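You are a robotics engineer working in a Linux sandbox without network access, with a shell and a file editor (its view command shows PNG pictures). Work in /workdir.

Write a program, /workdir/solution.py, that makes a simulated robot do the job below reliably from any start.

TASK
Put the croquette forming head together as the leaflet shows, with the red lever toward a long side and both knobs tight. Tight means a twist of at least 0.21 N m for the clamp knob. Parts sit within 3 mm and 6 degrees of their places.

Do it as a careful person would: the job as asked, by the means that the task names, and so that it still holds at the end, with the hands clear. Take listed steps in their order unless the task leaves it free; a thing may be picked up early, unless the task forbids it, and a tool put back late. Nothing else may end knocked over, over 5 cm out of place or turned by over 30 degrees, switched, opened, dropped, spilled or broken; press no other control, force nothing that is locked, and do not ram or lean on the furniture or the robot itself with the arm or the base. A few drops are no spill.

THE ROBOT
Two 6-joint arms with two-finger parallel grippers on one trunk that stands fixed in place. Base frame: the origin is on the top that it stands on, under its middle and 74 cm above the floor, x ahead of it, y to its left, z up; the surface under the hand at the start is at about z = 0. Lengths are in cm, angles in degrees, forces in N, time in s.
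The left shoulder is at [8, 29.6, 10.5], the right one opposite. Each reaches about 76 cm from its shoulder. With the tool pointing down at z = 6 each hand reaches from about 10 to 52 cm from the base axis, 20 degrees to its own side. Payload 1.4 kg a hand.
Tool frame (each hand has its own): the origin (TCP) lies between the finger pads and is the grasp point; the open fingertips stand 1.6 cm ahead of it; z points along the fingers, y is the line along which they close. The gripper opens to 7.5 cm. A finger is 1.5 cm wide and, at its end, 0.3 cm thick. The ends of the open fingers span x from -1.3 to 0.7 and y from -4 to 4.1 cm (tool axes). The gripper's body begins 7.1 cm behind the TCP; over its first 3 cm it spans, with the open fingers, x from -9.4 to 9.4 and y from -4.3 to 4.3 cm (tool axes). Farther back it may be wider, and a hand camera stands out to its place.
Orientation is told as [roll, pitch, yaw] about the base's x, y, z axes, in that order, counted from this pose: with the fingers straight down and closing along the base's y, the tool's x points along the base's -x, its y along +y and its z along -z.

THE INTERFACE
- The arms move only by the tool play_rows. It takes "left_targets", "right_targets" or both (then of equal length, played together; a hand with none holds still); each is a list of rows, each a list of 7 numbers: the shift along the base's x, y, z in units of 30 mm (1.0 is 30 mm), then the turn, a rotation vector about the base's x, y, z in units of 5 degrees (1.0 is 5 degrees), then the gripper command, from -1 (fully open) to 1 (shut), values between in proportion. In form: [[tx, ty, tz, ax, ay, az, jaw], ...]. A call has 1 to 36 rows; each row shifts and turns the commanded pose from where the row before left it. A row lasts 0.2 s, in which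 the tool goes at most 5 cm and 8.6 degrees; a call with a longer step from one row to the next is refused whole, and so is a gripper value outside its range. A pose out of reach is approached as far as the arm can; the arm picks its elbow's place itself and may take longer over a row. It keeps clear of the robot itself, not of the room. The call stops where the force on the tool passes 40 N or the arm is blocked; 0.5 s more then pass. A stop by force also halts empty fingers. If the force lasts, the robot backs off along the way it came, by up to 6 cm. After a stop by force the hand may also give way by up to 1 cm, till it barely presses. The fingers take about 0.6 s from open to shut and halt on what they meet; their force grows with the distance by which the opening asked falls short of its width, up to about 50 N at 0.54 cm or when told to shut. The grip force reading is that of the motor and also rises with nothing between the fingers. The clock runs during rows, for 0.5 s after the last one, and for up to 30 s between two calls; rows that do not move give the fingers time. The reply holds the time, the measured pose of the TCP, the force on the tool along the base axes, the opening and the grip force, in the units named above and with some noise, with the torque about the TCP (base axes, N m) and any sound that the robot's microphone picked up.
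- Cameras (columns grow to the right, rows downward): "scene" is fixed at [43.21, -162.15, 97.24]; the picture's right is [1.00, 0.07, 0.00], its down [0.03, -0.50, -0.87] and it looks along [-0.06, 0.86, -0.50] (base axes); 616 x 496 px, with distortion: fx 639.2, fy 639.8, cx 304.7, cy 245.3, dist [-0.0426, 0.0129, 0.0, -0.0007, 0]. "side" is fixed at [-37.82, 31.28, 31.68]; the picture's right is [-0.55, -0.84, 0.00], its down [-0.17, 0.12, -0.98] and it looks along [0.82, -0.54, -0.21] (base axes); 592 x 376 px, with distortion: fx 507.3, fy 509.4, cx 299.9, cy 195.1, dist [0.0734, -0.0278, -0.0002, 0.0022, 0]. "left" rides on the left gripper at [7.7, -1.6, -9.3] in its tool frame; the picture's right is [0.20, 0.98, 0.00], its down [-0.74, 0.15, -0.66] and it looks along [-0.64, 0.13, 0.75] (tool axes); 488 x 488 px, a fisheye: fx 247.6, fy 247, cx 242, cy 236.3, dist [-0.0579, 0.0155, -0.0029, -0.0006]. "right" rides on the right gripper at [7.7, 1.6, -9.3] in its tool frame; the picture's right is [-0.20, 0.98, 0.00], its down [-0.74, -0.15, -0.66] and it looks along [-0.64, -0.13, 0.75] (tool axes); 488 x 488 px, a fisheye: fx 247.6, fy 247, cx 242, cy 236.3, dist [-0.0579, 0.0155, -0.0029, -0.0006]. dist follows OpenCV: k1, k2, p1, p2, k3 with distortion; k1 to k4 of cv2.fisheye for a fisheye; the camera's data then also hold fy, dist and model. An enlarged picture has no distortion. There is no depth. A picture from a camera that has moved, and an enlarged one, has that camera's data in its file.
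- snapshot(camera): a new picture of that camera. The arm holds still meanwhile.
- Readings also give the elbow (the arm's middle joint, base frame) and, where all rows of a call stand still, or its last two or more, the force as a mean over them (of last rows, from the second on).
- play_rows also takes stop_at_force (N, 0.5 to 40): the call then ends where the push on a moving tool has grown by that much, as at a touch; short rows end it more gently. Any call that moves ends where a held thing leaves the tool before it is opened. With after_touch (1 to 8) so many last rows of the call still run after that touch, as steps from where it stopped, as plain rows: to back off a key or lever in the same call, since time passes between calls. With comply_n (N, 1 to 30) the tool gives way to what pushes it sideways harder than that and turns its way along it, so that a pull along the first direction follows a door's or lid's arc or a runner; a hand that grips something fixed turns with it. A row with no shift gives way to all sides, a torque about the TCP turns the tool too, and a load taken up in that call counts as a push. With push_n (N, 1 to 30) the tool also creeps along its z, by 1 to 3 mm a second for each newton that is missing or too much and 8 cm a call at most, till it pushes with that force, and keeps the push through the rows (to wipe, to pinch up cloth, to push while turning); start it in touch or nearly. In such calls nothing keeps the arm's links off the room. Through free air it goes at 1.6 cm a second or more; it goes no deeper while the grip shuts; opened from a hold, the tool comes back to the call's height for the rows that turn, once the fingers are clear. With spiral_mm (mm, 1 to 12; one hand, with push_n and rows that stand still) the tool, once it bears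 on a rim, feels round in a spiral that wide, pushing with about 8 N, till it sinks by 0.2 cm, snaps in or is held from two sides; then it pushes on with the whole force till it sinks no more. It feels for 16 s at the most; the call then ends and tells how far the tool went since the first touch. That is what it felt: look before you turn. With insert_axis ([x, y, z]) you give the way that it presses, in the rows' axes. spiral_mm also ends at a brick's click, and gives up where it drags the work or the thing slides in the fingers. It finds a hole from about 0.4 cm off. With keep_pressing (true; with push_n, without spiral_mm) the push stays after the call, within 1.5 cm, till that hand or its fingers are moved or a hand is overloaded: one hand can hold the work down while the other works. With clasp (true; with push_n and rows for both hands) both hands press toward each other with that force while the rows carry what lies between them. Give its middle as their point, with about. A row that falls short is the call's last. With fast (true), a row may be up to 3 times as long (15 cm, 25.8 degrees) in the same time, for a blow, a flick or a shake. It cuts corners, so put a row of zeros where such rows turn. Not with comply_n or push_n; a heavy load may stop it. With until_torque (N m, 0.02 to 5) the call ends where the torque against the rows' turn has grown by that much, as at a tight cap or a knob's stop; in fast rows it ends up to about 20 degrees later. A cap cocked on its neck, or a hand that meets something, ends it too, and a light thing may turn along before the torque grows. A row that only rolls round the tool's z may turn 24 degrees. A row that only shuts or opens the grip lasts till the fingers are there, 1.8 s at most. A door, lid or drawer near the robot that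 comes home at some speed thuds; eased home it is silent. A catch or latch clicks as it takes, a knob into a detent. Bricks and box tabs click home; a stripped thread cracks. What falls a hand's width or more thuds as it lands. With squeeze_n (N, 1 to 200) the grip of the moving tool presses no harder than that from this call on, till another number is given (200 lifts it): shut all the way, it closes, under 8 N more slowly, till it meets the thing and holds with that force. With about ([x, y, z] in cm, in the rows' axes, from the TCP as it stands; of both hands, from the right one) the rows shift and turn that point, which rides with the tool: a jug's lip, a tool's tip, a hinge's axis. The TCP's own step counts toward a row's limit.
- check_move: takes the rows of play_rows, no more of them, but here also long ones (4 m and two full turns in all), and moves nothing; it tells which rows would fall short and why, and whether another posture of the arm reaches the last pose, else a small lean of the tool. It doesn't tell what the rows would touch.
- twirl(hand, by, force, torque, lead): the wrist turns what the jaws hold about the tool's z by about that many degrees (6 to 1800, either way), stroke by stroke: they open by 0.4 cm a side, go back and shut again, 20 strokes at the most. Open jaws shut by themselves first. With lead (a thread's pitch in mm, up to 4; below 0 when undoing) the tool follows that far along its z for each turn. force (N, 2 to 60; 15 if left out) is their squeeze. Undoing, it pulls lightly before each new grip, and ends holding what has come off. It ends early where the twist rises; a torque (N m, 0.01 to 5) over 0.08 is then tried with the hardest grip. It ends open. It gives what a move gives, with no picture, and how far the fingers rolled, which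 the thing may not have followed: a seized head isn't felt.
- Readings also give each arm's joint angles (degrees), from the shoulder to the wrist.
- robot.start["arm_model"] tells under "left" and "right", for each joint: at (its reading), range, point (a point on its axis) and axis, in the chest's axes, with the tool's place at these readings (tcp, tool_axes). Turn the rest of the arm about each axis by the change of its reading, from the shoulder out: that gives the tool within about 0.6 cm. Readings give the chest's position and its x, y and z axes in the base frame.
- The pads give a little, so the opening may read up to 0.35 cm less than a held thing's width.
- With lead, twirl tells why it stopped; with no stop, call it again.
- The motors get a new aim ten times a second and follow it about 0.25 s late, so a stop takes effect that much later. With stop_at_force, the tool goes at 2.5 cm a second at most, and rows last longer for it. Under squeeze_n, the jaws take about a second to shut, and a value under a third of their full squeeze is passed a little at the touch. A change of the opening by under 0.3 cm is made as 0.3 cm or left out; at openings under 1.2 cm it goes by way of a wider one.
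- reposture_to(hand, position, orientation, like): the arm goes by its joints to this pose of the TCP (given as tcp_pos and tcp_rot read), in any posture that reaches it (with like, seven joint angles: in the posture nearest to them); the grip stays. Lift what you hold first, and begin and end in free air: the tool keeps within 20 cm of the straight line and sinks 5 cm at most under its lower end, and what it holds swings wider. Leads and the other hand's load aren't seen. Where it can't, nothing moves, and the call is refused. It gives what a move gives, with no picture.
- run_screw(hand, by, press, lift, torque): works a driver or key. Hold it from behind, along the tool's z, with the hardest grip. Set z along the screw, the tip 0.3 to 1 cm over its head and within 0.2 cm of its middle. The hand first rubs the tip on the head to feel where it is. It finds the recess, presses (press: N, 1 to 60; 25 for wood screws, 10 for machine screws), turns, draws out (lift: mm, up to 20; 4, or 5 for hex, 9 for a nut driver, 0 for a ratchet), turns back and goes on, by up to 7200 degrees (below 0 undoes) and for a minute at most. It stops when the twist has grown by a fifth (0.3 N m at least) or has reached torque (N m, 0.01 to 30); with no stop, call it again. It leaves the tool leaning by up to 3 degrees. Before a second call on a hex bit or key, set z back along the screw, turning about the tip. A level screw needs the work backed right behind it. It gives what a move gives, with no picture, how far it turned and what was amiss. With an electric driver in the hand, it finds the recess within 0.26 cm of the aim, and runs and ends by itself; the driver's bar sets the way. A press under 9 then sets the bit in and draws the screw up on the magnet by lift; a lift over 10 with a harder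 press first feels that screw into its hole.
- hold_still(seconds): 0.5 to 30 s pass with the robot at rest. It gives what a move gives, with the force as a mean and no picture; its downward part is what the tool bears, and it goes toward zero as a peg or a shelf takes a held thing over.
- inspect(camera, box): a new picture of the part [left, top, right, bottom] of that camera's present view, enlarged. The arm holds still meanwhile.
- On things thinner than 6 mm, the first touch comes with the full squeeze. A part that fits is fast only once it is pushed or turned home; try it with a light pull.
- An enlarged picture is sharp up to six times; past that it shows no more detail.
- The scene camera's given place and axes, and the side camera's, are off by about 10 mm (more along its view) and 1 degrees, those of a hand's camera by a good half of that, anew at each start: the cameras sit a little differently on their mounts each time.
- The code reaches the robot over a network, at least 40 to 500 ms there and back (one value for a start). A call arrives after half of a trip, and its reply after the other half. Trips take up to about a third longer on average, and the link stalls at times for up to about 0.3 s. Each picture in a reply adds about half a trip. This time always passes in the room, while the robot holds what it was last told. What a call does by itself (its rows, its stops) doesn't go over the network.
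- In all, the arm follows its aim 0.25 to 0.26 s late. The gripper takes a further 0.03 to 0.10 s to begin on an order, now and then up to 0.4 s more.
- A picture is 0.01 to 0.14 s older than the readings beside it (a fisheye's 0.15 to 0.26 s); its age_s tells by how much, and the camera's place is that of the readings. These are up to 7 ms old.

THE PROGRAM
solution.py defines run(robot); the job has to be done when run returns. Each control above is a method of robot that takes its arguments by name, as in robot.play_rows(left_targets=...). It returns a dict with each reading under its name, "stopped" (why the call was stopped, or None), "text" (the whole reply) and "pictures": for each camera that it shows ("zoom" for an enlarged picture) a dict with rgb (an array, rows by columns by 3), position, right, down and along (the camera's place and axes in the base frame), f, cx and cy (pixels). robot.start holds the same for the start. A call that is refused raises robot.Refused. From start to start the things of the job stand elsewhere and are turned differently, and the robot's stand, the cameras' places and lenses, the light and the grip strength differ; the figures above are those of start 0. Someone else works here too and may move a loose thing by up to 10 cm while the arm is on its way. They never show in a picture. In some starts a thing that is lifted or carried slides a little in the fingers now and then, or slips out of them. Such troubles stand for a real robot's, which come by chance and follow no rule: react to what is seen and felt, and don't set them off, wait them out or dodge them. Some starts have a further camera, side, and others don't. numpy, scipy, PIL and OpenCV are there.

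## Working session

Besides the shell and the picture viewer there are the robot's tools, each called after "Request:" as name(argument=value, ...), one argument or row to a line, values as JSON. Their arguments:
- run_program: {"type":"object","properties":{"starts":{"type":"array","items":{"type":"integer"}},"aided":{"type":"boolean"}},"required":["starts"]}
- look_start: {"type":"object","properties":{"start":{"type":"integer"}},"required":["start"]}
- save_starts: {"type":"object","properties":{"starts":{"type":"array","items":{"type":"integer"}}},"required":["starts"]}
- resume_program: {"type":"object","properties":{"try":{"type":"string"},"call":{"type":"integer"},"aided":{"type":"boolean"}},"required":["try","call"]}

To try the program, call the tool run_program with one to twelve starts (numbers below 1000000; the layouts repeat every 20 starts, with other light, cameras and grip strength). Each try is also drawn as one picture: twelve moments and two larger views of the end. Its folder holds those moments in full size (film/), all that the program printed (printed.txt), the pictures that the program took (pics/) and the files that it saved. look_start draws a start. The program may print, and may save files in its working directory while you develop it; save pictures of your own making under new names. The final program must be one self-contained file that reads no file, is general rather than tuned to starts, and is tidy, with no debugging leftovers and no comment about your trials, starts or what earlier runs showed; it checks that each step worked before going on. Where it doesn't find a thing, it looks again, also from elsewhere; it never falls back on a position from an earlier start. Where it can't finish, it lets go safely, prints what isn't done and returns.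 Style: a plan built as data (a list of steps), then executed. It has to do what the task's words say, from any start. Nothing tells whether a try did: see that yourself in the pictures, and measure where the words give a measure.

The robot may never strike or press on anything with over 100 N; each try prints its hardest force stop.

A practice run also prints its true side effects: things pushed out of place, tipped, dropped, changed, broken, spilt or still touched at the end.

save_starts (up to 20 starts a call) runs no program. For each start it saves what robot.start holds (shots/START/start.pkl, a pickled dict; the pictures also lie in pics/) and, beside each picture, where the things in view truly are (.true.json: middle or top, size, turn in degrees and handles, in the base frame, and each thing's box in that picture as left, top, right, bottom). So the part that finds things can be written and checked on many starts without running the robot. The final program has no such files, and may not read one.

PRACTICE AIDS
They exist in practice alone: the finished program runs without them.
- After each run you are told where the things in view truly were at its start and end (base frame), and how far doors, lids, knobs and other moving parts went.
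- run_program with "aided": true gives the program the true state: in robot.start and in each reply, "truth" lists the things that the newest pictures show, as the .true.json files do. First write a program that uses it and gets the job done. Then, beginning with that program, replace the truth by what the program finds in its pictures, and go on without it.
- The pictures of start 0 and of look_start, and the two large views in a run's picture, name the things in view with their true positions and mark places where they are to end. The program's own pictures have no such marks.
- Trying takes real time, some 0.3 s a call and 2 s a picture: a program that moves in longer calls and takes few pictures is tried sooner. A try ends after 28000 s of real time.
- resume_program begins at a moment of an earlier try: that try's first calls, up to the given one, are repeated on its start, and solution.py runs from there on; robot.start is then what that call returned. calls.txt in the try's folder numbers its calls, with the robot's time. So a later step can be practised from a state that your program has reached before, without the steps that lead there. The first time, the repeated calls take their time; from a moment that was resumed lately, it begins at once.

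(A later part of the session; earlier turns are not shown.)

View /tmp/a.png

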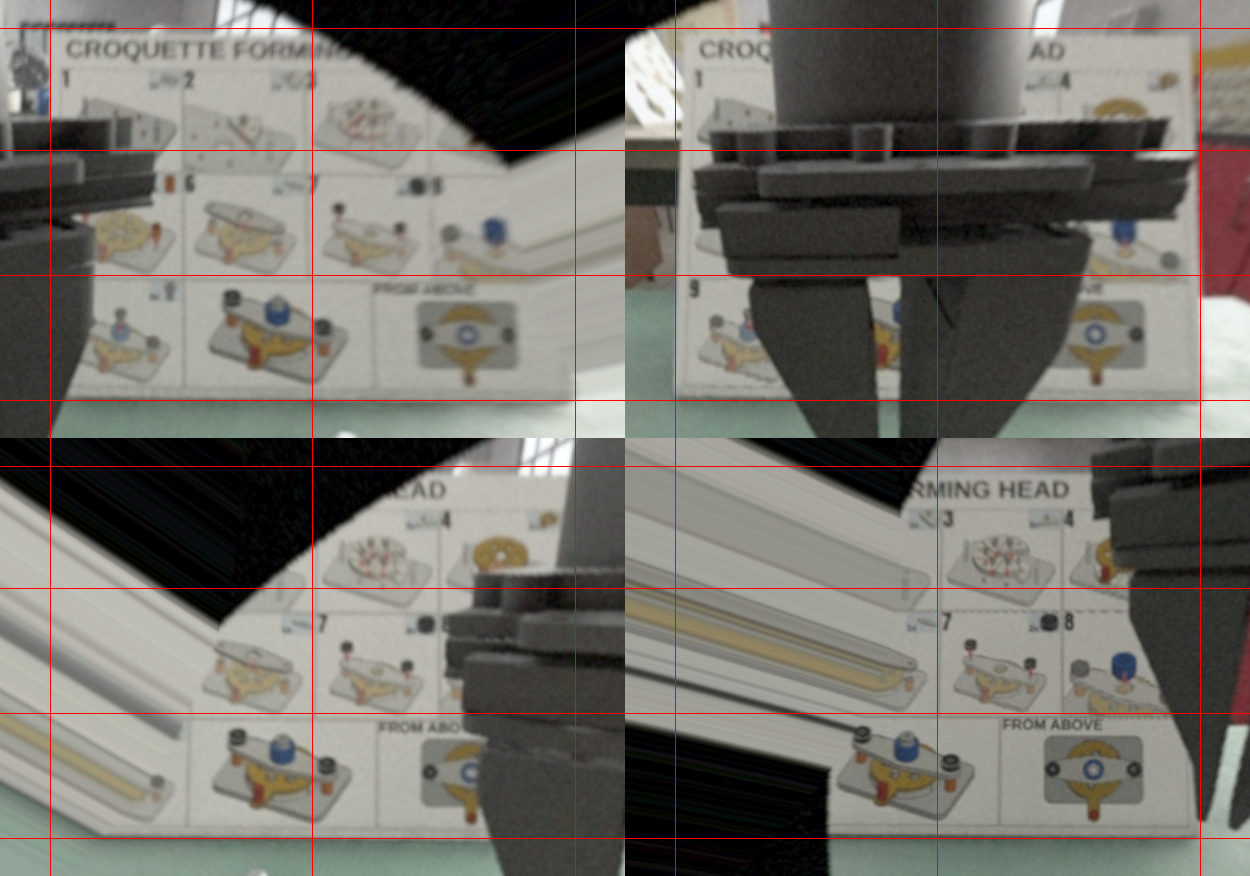

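```bash
cd /workdir && ls && ls src tools runs && wc -l src/*.py && cat src/kin.py
```

```text
pics
runs
shots
solution.py
src
start0
tools
runs:
002_start0
003_start8
004_start1
005_start1
005_start18
005_start3
006_start10
006_start5
006_start8
007_start0
008_start16
009_start16
010_start1
010_start18
010_start3
011_start2
011_start8

src:
arm.py
exp1.py
exp2.py
exp3.py
exp4.py
exp5.py
exp6.py
exp7.py
exp_common.py
find.py
kin.py
kin_old.py
log.py
see.py
shapes.py

tools:
cal005.pkl
dev.py
fits005.pkl
mont.py
par1.pkl
params.py
plot.py
rect.py
res1.pkl
res18.pkl
res3.pkl
t1.py
t10.py
t11.py
t12.py
t2.py
t3.py
t4.py
t5.py
t6.py
t7.py
t8.py
t9.py
  224 src/arm.py
   23 src/exp1.py
   18 src/exp2.py
   13 src/exp3.py
   33 src/exp4.py
   15 src/exp5.py
    9 src/exp6.py
   23 src/exp7.py
   30 src/exp_common.py
   84 src/find.py
  151 src/kin.py
  125 src/kin_old.py
   10 src/log.py
  176 src/see.py
  252 src/shapes.py
 1186 total
from collections import namedtuple
from functools import lru_cache

import cv2
import numpy as np
from scipy.optimize import least_squares
from scipy.spatial import ConvexHull
from scipy.spatial.transform import Rotation

UP = np.array([0.0, 0.0, 1.0])
DOWN_AXES = np.diag([-1.0, 1.0, -1.0])


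def turn(vec):
    """Rotation matrix of a rotation vector (radians)."""
    x, y, z = vec
    a = (x * x + y * y + z * z) ** 0.5
    if a < 1e-12:
        return np.eye(3)
    k = np.array([[0, -z, y], [z, 0, -x], [-y, x, 0]]) / a
    return np.eye(3) + np.sin(a) * k + (1 - np.cos(a)) * k @ k


def turn_of(R):
    return Rotation.from_matrix(R).as_rotvec()


def about_z(deg):
    return turn([0, 0, np.radians(deg)])


def pose(R=None, p=(0, 0, 0)):
    T = np.eye(4)
    if R is not None:
        T[:3, :3] = R
    T[:3, 3] = p
    return T


def flat(x, y, yaw=0.0, z=0.0):
    return pose(about_z(yaw), (x, y, z))


def inv(T):
    return pose(T[:3, :3].T, -T[:3, :3].T @ T[:3, 3])


def apply(T, P):
    return np.asarray(P, float) @ T[:3, :3].T + T[:3, 3]


def nudge(T, d):
    """T shifted by d[:3] and turned by d[3:] in its own frame."""
    return T @ pose(turn(d[3:]), d[:3])


def gap(A, B):
    """The d for which nudge(A, d) is B."""
    D = inv(A) @ B
    return np.r_[D[:3, 3], turn_of(D[:3, :3])]


def yaw_of(T):
    return np.degrees(np.arctan2(T[1, 0] - T[0, 1], T[0, 0] + T[1, 1]))


def wrap(deg, period=360.0):
    return (deg + period / 2) % period - period / 2


def unit(v):
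    v = np.asarray(v, float)
    return v / (np.linalg.norm(v, axis=-1, keepdims=True) + 1e-12)


def nearest_rotation(M):
    u, _, vt = np.linalg.svd(M)
    return u @ vt


def cross(a, b):
    return np.array([a[1] * b[2] - a[2] * b[1], a[2] * b[0] - a[0] * b[2], a[0] * b[1] - a[1] * b[0]])


def angle_about(axis, a, b):
    """The turn about the axis that takes a toward b (radians)."""
    return np.arctan2(axis @ cross(a, b), a @ b - (a @ axis) * (b @ axis))


def raised(T, dz):
    return pose(T[:3, :3], T[:3, 3] + dz * UP)


def tilt_of(T):
    return np.degrees(np.arccos(min(1.0, abs(T[2, 2]))))


def tool_pose(p, yaw, lean=0.0):
    """The tool pointing down, turned by yaw, its fingers then swung away from the camera by lean."""
    return pose(about_z(yaw) @ turn([0, -np.radians(lean), 0]) @ DOWN_AXES, p)


class Chain:
    """Forward and inverse kinematics of one arm, in the base frame."""

    JOINTS = [0, 1, 3, 4, 5, 6]

    def __init__(self, start, side):
        m = start["arm_model"][side]
        chest = np.array(start["chest position"])
        self.zero = np.radians(m["at"])[self.JOINTS]
        self.limits = np.radians(m["range"])[self.JOINTS]
        self.limits[2, 0] = np.radians(22)
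        self.points = P = np.array(m["point"])[self.JOINTS] + chest
        self.axes = A = unit(np.array(m["axis"])[self.JOINTS])
        self.tool = pose(nearest_rotation(np.array(m["tool_axes"]).T), m["tcp"] + chest)
        self.wrist = P[5] + A[5] * ((P[4] - P[5]) @ A[5])
        self.base = np.r_[P[0, :2], 0.0]

    def forward(self, q):
        T = self.tool
        for point, axis, angle in zip(self.points[::-1], self.axes[::-1], (q - self.zero)[::-1]):
            R = turn(axis * angle)
            T = pose(R, point - R @ point) @ T
        return T

    def inverse(self, T):
        """The elbow-up joint angles that reach T (limits not applied), or None."""
        P, A, d = self.points, self.axes, np.zeros(6)
        D = T @ inv(self.tool)
        wrist = apply(D, self.wrist) - P[0]
        d[0] = angle_about(A[0], self.wrist - P[0], wrist)
        back = turn(-d[0] * A[0])
        R = back @ D[:3, :3]
        pitch = angle_about(A[1], A[5], R @ A[5])
        pitched = turn(pitch * A[1])
        span = P[0] + back @ wrist + pitched @ (P[3] - self.wrist) - P[1]
        upper, fore, span = (v - A[1] * (v @ A[1]) for v in (P[2] - P[1], P[3] - P[2], span))
        bend = (span @ span - upper @ upper - fore @ fore) / (2 * np.sqrt((upper @ upper) * (fore @ fore)))
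        if abs(bend) > 0.999:
            return None
        d[2] = np.arccos(bend) - angle_about(A[1], upper, fore)
        d[1] = angle_about(A[1], upper + turn(d[2] * A[1]) @ fore, span)
        d[3] = pitch - d[1] - d[2]
        d[4] = angle_about(A[4], A[5], pitched.T @ R @ A[5])
        d[5] = angle_about(A[5], A[4], (pitched @ turn(d[4] * A[4])).T @ R @ A[4])
        return wrap(self.zero + d, 2 * np.pi)

    def margin(self, q):
        """Degrees to the nearest joint limit."""
        return np.degrees(np.minimum(q - self.limits[:, 0], self.limits[:, 1] - q).min())
```

```bash
cd /workdir && cat src/shapes.py src/see.py
```

```text
# ---------------------------------------------------------------- part models (cm)

def arc(cx, cy, r, a0=0.0, a1=360.0, step=0.1):
    n = max(4, int(abs(np.radians(a1 - a0)) * r / step), int(abs(a1 - a0) / 10))
    a = np.radians(np.linspace(a0, a1, n + 1))
    return np.c_[cx + r * np.cos(a), cy + r * np.sin(a)]


def resample(loop, step=0.1):
    """Evenly spaced points and unit tangents of a closed outline."""
    loop = np.vstack([loop, loop[:1]])
    seg = np.diff(loop, axis=0)
    length = np.hypot(*seg.T)
    keep = length > 1e-9
    first, seg, length = loop[:-1][keep], seg[keep], length[keep]
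    ends = np.cumsum(length)
    n = max(24, int(ends[-1] / step))
    s = (np.arange(n) + 0.5) * ends[-1] / n
    i = np.searchsorted(ends, s)
    along = seg[i] / length[i, None]
    return first[i] + along * (s - ends[i] + length[i])[:, None], along


class Slab:
    """An outline with round holes, extruded from z0 to z1."""

    CELL = 0.04

    def __init__(self, outline, holes, z0, z1):
        self.z0, self.z1, self.holes, self.depth = z0, z1, holes, None
        self.outline = outline
        self.middle = (outline.min(0) + outline.max(0)) / 2
        self.radius = np.hypot(*(outline - self.middle).T).max()

    def inside(self, xy):
        """How deep points lie within the outline (negative outside)."""
        half = self.radius + 1.0
        if self.depth is None:
            n = int(2 * half / self.CELL) + 1
            mask = np.zeros((n, n), np.uint8)
            cells = lambda p: np.round((p - self.middle + half) / self.CELL * 16).astype(np.int32)
            cv2.fillPoly(mask, [cells(self.outline)], 1, shift=4)
            for hole in self.holes:
                cv2.fillPoly(mask, [cells(arc(*hole))], 0, shift=4)
            self.depth = (cv2.distanceTransform(mask, cv2.DIST_L2, 5) - 1.0
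                          - cv2.distanceTransform(1 - mask, cv2.DIST_L2, 5)) * self.CELL
        ij = np.clip(((xy - self.middle + half) / self.CELL + 0.5).astype(int), 0, len(self.depth) - 1)
        return self.depth[ij[..., 1], ij[..., 0]]

    def blocks(self, P, eye, grow):
        """Which sight lines from the points P to the eye pass through the slab."""
        d = eye - P
        dz = np.where(np.abs(d[:, 2]) < 1e-6, 1e-6, d[:, 2])
        ta, tb = (self.z0 - grow - P[:, 2]) / dz, (self.z1 + grow - P[:, 2]) / dz
        o, e = P[:, :2] - self.middle, d[:, :2]
        a, b = (e * e).sum(1) + 1e-9, (o * e).sum(1)
        disc = b * b - a * ((o * o).sum(1) - (self.radius + grow) ** 2)
        root = np.sqrt(np.maximum(disc, 0))
        t0 = np.maximum(np.maximum(np.minimum(ta, tb), (-b - root) / a), 0)
        t1 = np.minimum(np.minimum(np.maximum(ta, tb), (-b + root) / a), 1)
        hit = (disc > 0) & (t1 > t0)
        i = np.nonzero(hit)[0]
        if len(i):
            t = t0[i, None] + (t1 - t0)[i, None] * np.linspace(0, 1, 9)
            hit[i] = (self.inside(P[i, None, :2] + t[..., None] * e[i, None]) > -grow).any(1)
        return hit


class Solid:
    """The convex hull of some points."""

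    def __init__(self, points):
        self.planes = ConvexHull(points).equations

    def blocks(self, P, eye, grow):
        at_point = P @ self.planes[:, :3].T + self.planes[:, 3] - grow
        at_eye = self.planes[:, :3] @ eye + self.planes[:, 3] - grow
        t = at_point / (at_point - at_eye + 1e-9)
        enters = np.where(at_point > 0, np.where(at_eye > 0, 2, t), 0).max(1)
        return enters < np.where(at_eye > 0, t, 1).min(1)


class Shape:
    """A part as edges to look for in pictures and slabs that hide them."""

    def __init__(self):
        self.points, self.tangents = np.zeros((0, 3)), np.zeros((0, 3))
        self.posts, self.slabs = [], []

    def rim(self, loop, z):
        p, t = resample(loop)
        self.points = np.vstack([self.points, np.c_[p, np.full(len(p), z)]])
        self.tangents = np.vstack([self.tangents, np.c_[t, np.zeros(len(t))]])

    def line(self, corners, step=0.1):
        for a, b in zip(corners[:-1], corners[1:]):
            n = max(1, int(np.linalg.norm(b - a) / step))
            self.points = np.vstack([self.points, a + (b - a) * (np.arange(n)[:, None] + 0.5) / n])
            self.tangents = np.vstack([self.tangents, np.tile(unit(b - a), (n, 1))])
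        return self

    def slab(self, outline, holes, z0, z1, corners=()):
        self.slabs.append(Slab(outline, holes, z0, z1))
        for loop in [outline] + [arc(*h) for h in holes]:
            self.rim(loop, z0)
            self.rim(loop, z1)
        self.posts += [(x, y, 0.0, z0, z1) for x, y in corners]
        return self

    def post(self, x, y, r, z0, z1, bevel=0.0, bore=0.0, mouth=0.0, foot=True):
        """An upright cylinder with a bevelled top and, optionally, a countersunk bore."""
        self.slabs.append(Slab(arc(x, y, r), [(x, y, bore + mouth)] if bore else [], z0, z1 - bevel))
        self.posts.append((x, y, r, z0, z1 - bevel))
        self.rim(arc(x, y, r), z1 - bevel)
        if foot:
            self.rim(arc(x, y, r), z0)
        if bevel:
            self.slabs.append(Slab(arc(x, y, r - bevel / 2), [(x, y, bore + mouth)] if bore else [], z0, z1))
            self.rim(arc(x, y, r - bevel), z1)
        if bore:
            self.rim(arc(x, y, bore + mouth), z1)
        if mouth:
            self.rim(arc(x, y, bore), z1 - mouth)
        return self

    def edges(self, eye):
        """Edge points and tangents, with the posts' outlines as seen from the eye."""
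        P, T = [self.points], [self.tangents]
        for x, y, r, z0, z1 in self.posts:
            n = max(3, int((z1 - z0) / 0.1))
            z = z0 + (z1 - z0) * (np.arange(n) + 1.0) / (n + 1)
            reach = np.hypot(eye[0] - x, eye[1] - y)
            if reach < 1.5 * r:
                continue
            toward, spread = np.arctan2(eye[1] - y, eye[0] - x), np.arccos(r / reach)
            for a in (toward + spread, toward - spread)[:2 if r else 1]:
                P.append(np.c_[np.full(n, x + r * np.cos(a)), np.full(n, y + r * np.sin(a)), z])
                T.append(np.tile(UP, (n, 1)))
        return np.vstack(P), np.vstack(T)

    def blocks(self, P, eye, grow):
        hit = np.zeros(len(P), bool)
        for slab in self.slabs:
            hit |= slab.blocks(P, eye, grow)
        return hit


def polar(r, deg):
    return r * np.cos(np.radians(deg)), r * np.sin(np.radians(deg))


PLATE_TOP, STUD_X, STUD_TOP, PIN_TOP = 1.2, 7.84, 6.9, 2.31
PIN = np.array([4.695, 0.577, 0.0])
PEG = np.array([2.905, 1.112, 0.0])
JAW_TOP, RING_TOP, SLEEVE_TOP, BRIDGE_TOP, KNOB_TOP, NOZZLE_TOP, TUBE_TOP = 1.4, 0.6, 3.2, 1.0, 1.8, 3.4, 4.4
SPIGOT, SHANK, LEVER = 0.9, 3.0, 8.6
JAW_TIP = np.array([0.152, 1.16])
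SIXTHS = [about_z(60 * k) for k in range(6)]


def make_shapes():
    corners = [arc(x * 7.91, y * 4.905, 1.58, a, a + 90) for x, y, a in ((1, 1, 0), (-1, 1, 90), (-1, -1, 180), (1, -1, 270))]
    plate = Shape().slab(np.vstack(corners), [(0, 0, 1.56)], 0.08, PLATE_TOP)
    for R in SIXTHS:
        plate.post(*(R @ PIN)[:2], 0.295, PLATE_TOP, PIN_TOP, bevel=0.11)
    for x in (STUD_X, -STUD_X):
        plate.post(x, 0, 0.385, PLATE_TOP, STUD_TOP, bevel=0.06)

    sector = np.vstack([JAW_TIP, arc(0, 0, 5.802, -19.15, 39.2)])
    jaw = Shape().slab(sector, [(*PIN[:2], 0.375)], 0.02, JAW_TOP - 0.015, corners=sector[[0, 1, -1]])
    jaw.post(*PEG[:2], 0.6, JAW_TOP - 0.015, 3.0, bevel=0.15, foot=False)

    disc = np.vstack([arc(0, 0, 5.585, -77.5, 257.5), arc(0, -8.7, 1.21, 180, 360)])
    ring = Shape().slab(disc, [(0, 0, 1.495)] + [(*(R @ [2.891, 1.112, 0])[:2], 0.755) for R in SIXTHS], 0, RING_TOP)
    ring.post(0, -LEVER, 0.895, RING_TOP, 3.4, bevel=0.2)

    bar = np.vstack([arc(7.8, 0, 1.571, -81, 81), [[0.23, 2.768], [-0.23, 2.768]],
                     arc(-7.8, 0, 1.571, 99, 261), [[-0.23, -2.768], [0.23, -2.768]]])
    bridge = Shape().slab(bar, [(0, 0, 1.576), (7.8, 0, 0.49), (-7.8, 0, 0.49)], 0.03, BRIDGE_TOP - 0.01)
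    return {
        "plate": plate, "jaw": jaw, "ring": ring, "bridge": bridge,
        "sleeve": Shape().post(0, 0, 0.89, 0.03, SLEEVE_TOP - 0.02, bore=0.45, mouth=0.1),
        "knob": Shape().post(0, 0, 1.472, 0.38, KNOB_TOP, bore=0.455).post(0, 0, 1.05, 0, 0.38),
        "nozzle": Shape().post(0, 0, 1.985, SPIGOT + 0.02, NOZZLE_TOP - 0.01, bore=0.855, mouth=0.145).post(0, 0, 1.49, 0.07, SPIGOT + 0.02),
        "tube": Shape().post(0, 0, 1.185, SHANK + 0.01, TUBE_TOP - 0.01, bore=0.505).post(0, 0, 0.8, 0.07, SHANK + 0.01),
    }


SHAPES = make_shapes()

# Cross sections of a finger from its tip up: front z, x and outer y; back z, x and outer y; inner y.
FINGER = np.array([[1.6, 0.5, 0.28, 1.6, -0.53, 0.17, 0.0], [1.27, 0.52, 0.335, 1.0, -1.07, 0.27, -0.02],
                   [-1.16, 0.536, 0.76, -0.63, -2.61, 0.8, 0.05], [-3.2, 0.556, 1.6, -3.17, -4.86, 1.7, 0.21],
                   [-4.6, 0.6, 2.15, -4.1, -7.0, 2.2, 0.3], [-6.0, 0.6, 2.3, -4.6, -9.3, 2.3, 0.35]])
FINGER_TIP, FULL_OPENING = 1.6, 7.5


def box_corners(xs, ys, zs):
    return np.array([(x, y, z) for x in xs for y in ys for z in zs], float)


def finger_corners(opening):
    """Per finger and section: the front inner, front outer, back outer and back inner corner (tool frame)."""
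    one = np.array([[(xf, yi, zf), (xf, yf, zf), (xb, yb, zb), (xb, yi, zb)] for zf, xf, yf, zb, xb, yb, yi in FINGER])
    one[..., 1] += opening / 2
    return one, one * [1, -1, 1]


def gripper_shape(opening):
    """The gripper as what it hides from the hand's camera."""
    shape = Shape()
    for finger in finger_corners(opening):
        shape.slabs += [Solid(finger[i:i + 2].reshape(-1, 3)) for i in range(len(FINGER) - 1)]
    shape.slabs.append(Solid(box_corners((-9.3, 1.4), (-6.3, 6.3), (-22, -6.0))))
    return shape


def finger_outline(opening):
    """The edges of the open fingers that stand out against the table."""
    shape = Shape()
    for finger in finger_corners(opening):
        shape.line(np.vstack([finger[3::-1, 1], finger[0, 0], finger[:4, 3]]), 0.04)
    return shape


def patch(a, b, c, step=0.55):
    """Points that fill the parallelogram with the corner a and its neighbours b and c."""
    a, b, c = (np.asarray(v, float) for v in (a, b, c))
    s, t = (np.linspace(0, 1, 2 + int(np.linalg.norm(v - a) / step)) for v in (b, c))
    return (a + s[:, None, None] * (b - a) + t[:, None] * (c - a)).reshape(-1, 3)


@lru_cache(maxsize=None)
def hand_points(opening):
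    """Points on those sides of the fingers, gripper, camera and wrist that could touch things (tool frame)."""
    points = []
    for finger in finger_corners(opening):
        for low, high in zip(finger[:-1], finger[1:]):
            for corners in np.linspace(low, high, 2 + int(np.abs(high - low).max() / 0.45)):
                for a, b in ((0, 1), (1, 2), (2, 3), (3, 0)):
                    points.append(np.linspace(corners[a], corners[b], 2 + int(np.abs(corners[a] - corners[b]).max() / 0.9)))
    half = max(4.4, opening / 2 + 2.6)
    points.append(patch((-9.4, -half, -6.2), (1.4, -half, -6.2), (-9.4, half, -6.2), 0.8))
    points.append(patch((1.4, -half, -6.2), (1.4, -half, -9.0), (1.4, half, -6.2), 0.8))
    points.append(patch((6.8, -0.2, -8.6), (10.8, -0.2, -8.6), (6.8, 3.6, -8.6), 0.8))
    points.append(patch((10.8, -0.2, -8.6), (10.8, -0.2, -12.5), (10.8, 3.6, -8.6), 0.8))
    for z in (-13.0, -20.0):
        wrist = arc(-4.4, 0, 7.0, step=1.0)
        points.append(np.c_[wrist, np.full(len(wrist), z)])
    return np.vstack(points)


# ---------------------------------------------------------------- pictures and edge fitting

class View:
    """A picture with its lens; T is where its camera is believed to be."""

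    def __init__(self, picture):
        self.rgb = np.ascontiguousarray(picture["rgb"])
        self.f, self.cx, self.cy = picture["f"], picture["cx"], picture["cy"]
        self.fy = picture.get("fy", self.f)
        self.fisheye = picture["dist"] if picture.get("model") == "fisheye" else None
        axes = np.array([picture["right"], picture["down"], picture["along"]]).T
        self.read = pose(nearest_rotation(axes), picture["position"])
        self.T = self.read
        self.image = cv2.GaussianBlur(((self.rgb.astype(np.float32) + 8) / 128) ** GAMMA, (0, 0), 0.7)
        self.hidden, self.fields = [], {}

    def project(self, P):
        """Pixels of points given in the camera's frame."""
        x, y, z = P[..., 0], P[..., 1], P[..., 2]
        if self.fisheye is None:
            s = 1 / np.maximum(z, 1e-3)
        else:
            r = np.hypot(x, y) + 1e-9
            a = np.arctan2(r, z)
            b, k = np.minimum(a, 1.3) ** 2, self.fisheye
            s = a * (1 + b * (k[0] + b * (k[1] + b * (k[2] + b * k[3])))) / r
        return np.stack([self.cx + self.f * s * x, self.cy + self.fy * s * y], -1)

    def shows(self, uv, rim=4):
        h, w = self.rgb.shape[:2]
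        ok = (uv[..., 0] > rim) & (uv[..., 1] > rim) & (uv[..., 0] < w - 1 - rim) & (uv[..., 1] < h - 1 - rim)
        if self.fisheye is not None:
            ok &= np.hypot(uv[..., 0] - self.cx, uv[..., 1] - self.cy) < 1.04 * self.f - rim
        return ok

    def clear(self, P, grow=0.12):
        """Which points (camera frame) are in the picture and not behind what the hand brings along."""
        ok = self.shows(self.project(P)) & (P[:, 2] > 0)
        for shape, B in self.hidden:
            back = inv(B)
            ok[ok] = ~shape.blocks(apply(back, P[ok]), back[:3, 3], grow)
        return ok

    def directions(self, blur):
        if blur not in self.fields:
            self.fields[blur] = edge_directions(128 * self.image ** (0.5 / GAMMA), blur)
        return self.fields[blur]

    def sample(self, uv, image=None):
        uv = uv.astype(np.float32)
        return cv2.remap(self.image if image is None else image, uv[..., 0], uv[..., 1],
                         cv2.INTER_LINEAR, borderMode=cv2.BORDER_REPLICATE)


class Edges:
    """The edge points that bodies [(shape, pose in the frame X)] show, X being given in the camera's frame."""

    def __init__(self, view, bodies, X, others=(), most=700):
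        P, T = [], []
        for k, (shape, B) in enumerate(bodies):
            p, t = shape.edges(inv(X @ B)[:3, 3])
            P.append(apply(B, p))
            T.append(t @ B[:3, :3].T)
        P, T = np.vstack(P), np.vstack(T)
        index = np.nonzero(view.clear(apply(X, P)))[0]
        blockers = [(s, X @ B, -0.035) for s, B in bodies] + [(s, B, 0.12) for s, B in others]
        for shape, B, grow in blockers:
            back = inv(B)
            index = index[~shape.blocks(apply(back @ X, P[index]), back[:3, 3], grow)]
        if len(index) > most:
            index = index[np.linspace(0, len(index) - 1, most).astype(int)]
        self.view, self.index, self.P, self.T = view, index, P[index], T[index]

    def seen(self, X):
        """Pixels, unit normals, and the normal shift per nudge of X."""
        P, T = apply(X, self.P), self.T @ X[:3, :3].T
        uv = self.view.project(P)
        along = unit(self.view.project(P + 0.01 * T) - uv)
        normal = np.c_[-along[:, 1], along[:, 0]]
        m = unit(np.cross(P, T))
        gain = ((self.view.project(P + 0.01 * m) - uv) * normal).sum(1) / 0.01
        m = (m * gain[:, None]) @ X[:3, :3]
        return uv, normal, np.c_[m, np.cross(self.P, m)]

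    def peaks(self, uv, normal, reach):
        """Offsets (pixels) and weights of the edges found along each normal."""
        line = uv[:, None] + np.arange(-reach - 2, reach + 3)[None, :, None] * normal[:, None]
        along = np.c_[normal[:, 1], -normal[:, 0]][:, None]
        rows = [self.view.sample(line + s * along) for s in (-1.5, 0, 1.5)]
        mean = sum(rows) / 3
        g = np.linalg.norm(mean[:, 2:] - mean[:, :-2], axis=2) / 2
        a, b, c = g[:, :-2], g[:, 1:-1], g[:, 2:]
        offset = np.arange(-reach, reach + 1) + np.clip(0.5 * (a - c) / np.minimum(a - 2 * b + c, -1e-9), -0.5, 0.5)
        sideways = np.linalg.norm(rows[2] - rows[0], axis=2)[:, 2:-2] / 3
        strength = np.maximum(b - sideways, 0) * ((b >= a) & (b > c)) / mean[:, 2:-2].mean(2) ** (1 - 0.5 / GAMMA)
        strength *= 64 / GAMMA
        return offset, strength ** 2 / (strength ** 2 + EDGE_LEVEL ** 2)


GAMMA = 2.0
EDGE_LEVEL = 5.0
Fit = namedtuple("Fit", "X info share count")


def fit_edges(view, bodies, X, spread, others=(), reach=10, prior=None):
    """Refine the pose X (in the camera's frame); spread is the prior's standard deviation per nudge."""
    prior = X if prior is None else prior
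    spread = np.asarray(spread, float)
    stiff = np.diag(1 / spread ** 2) if spread.ndim == 1 else np.linalg.inv(spread)
    info, share, count = np.zeros((6, 6)), 0.0, 0
    widths = [w for w in (reach / 2.0, reach / 4.0) if w > 1.6] + [1.5, 1.0]
    for stage, width in enumerate(widths):
        if stage in (0, len(widths) - 2):
            edges = Edges(view, bodies, X, others)
        count = len(edges.P)
        if count < 12:
            return Fit(X, np.zeros((6, 6)), 0.0, count)
        uv, normal, J = edges.seen(X)
        offset, strength = edges.peaks(uv, normal, int(2.5 * width + 2))
        d, pull = np.zeros(6), gap(X, prior)
        for _ in range(6):
            miss = offset - (J @ d)[:, None]
            w = strength * np.exp(-0.5 * (miss / width) ** 2)
            w /= w.sum(1, keepdims=True) + 0.15
            weight = w.sum(1)
            info = (J.T * weight) @ J / (EDGE_NOISE * width) ** 2
            d = np.linalg.solve(info + stiff, J.T @ (w * offset).sum(1) / (EDGE_NOISE * width) ** 2 + stiff @ pull)
        X, share = nudge(X, d), weight.mean()
    return Fit(X, info, share, count)


EDGE_NOISE = 2.0


def best_shift(view, bodies, X, grid, others=(), blur=2.0):
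    """Of the poses nudge(X, d) for d in grid, the one whose edges agree best with the picture."""
    edges = Edges(view, bodies, X, others, most=260)
    if len(edges.P) < 12:
        return X, 0.0
    field = view.directions(blur)
    uv, normal, _ = edges.seen(X)
    kind = direction_index(normal)
    P = edges.P + grid[:, None, :3] + np.cross(grid[:, None, 3:], edges.P)
    at = np.round(view.project(apply(X, P))).astype(int)
    h, w = field.shape[1:]
    score = field[kind, np.clip(at[..., 1], 0, h - 1), np.clip(at[..., 0], 0, w - 1)].mean(1)
    return nudge(X, grid[np.argmax(score)]), float(score.max())


def direction_index(normal):
    return np.round(np.arctan2(normal[:, 1], normal[:, 0]) / np.pi * 8).astype(int) % 8


def edge_directions(image, blur):
    """For eight directions, how much each pixel lies on an edge with that normal (0 to 1)."""
    gx, gy = cv2.Sobel(image, cv2.CV_32F, 1, 0, scale=0.125), cv2.Sobel(image, cv2.CV_32F, 0, 1, scale=0.125)
    xx, xy, yy = (cv2.GaussianBlur((a * b).sum(2), (0, 0), 0.8) for a, b in ((gx, gx), (gx, gy), (gy, gy)))
    power = np.hypot(xx - yy, 2 * xy)
    angle = np.arctan2(2 * xy, xx - yy)
    level = power / (power + EDGE_LEVEL ** 2)
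    layers = []
    for k in range(8):
        layer = level * np.maximum(np.cos(angle - k * np.pi / 4), 0) ** 2
        size = 2 * int(blur / 2) + 1
        layer = cv2.GaussianBlur(cv2.dilate(layer.astype(np.float32), np.ones((size, size))), (0, 0), blur / 2)
        layer[[0, -1]] = layer[:, [0, -1]] = 0
        layers.append(layer)
    return np.array(layers)


def lattice(*spans):
    """All nudges on a grid; each span is (half width, step) or None."""
    axes = [np.arange(-round(s[0] / s[1]), round(s[0] / s[1]) + 1) * s[1] if s else [0.0] for s in spans]
    return np.stack(np.meshgrid(*axes, indexing="ij"), -1).reshape(-1, 6)
```

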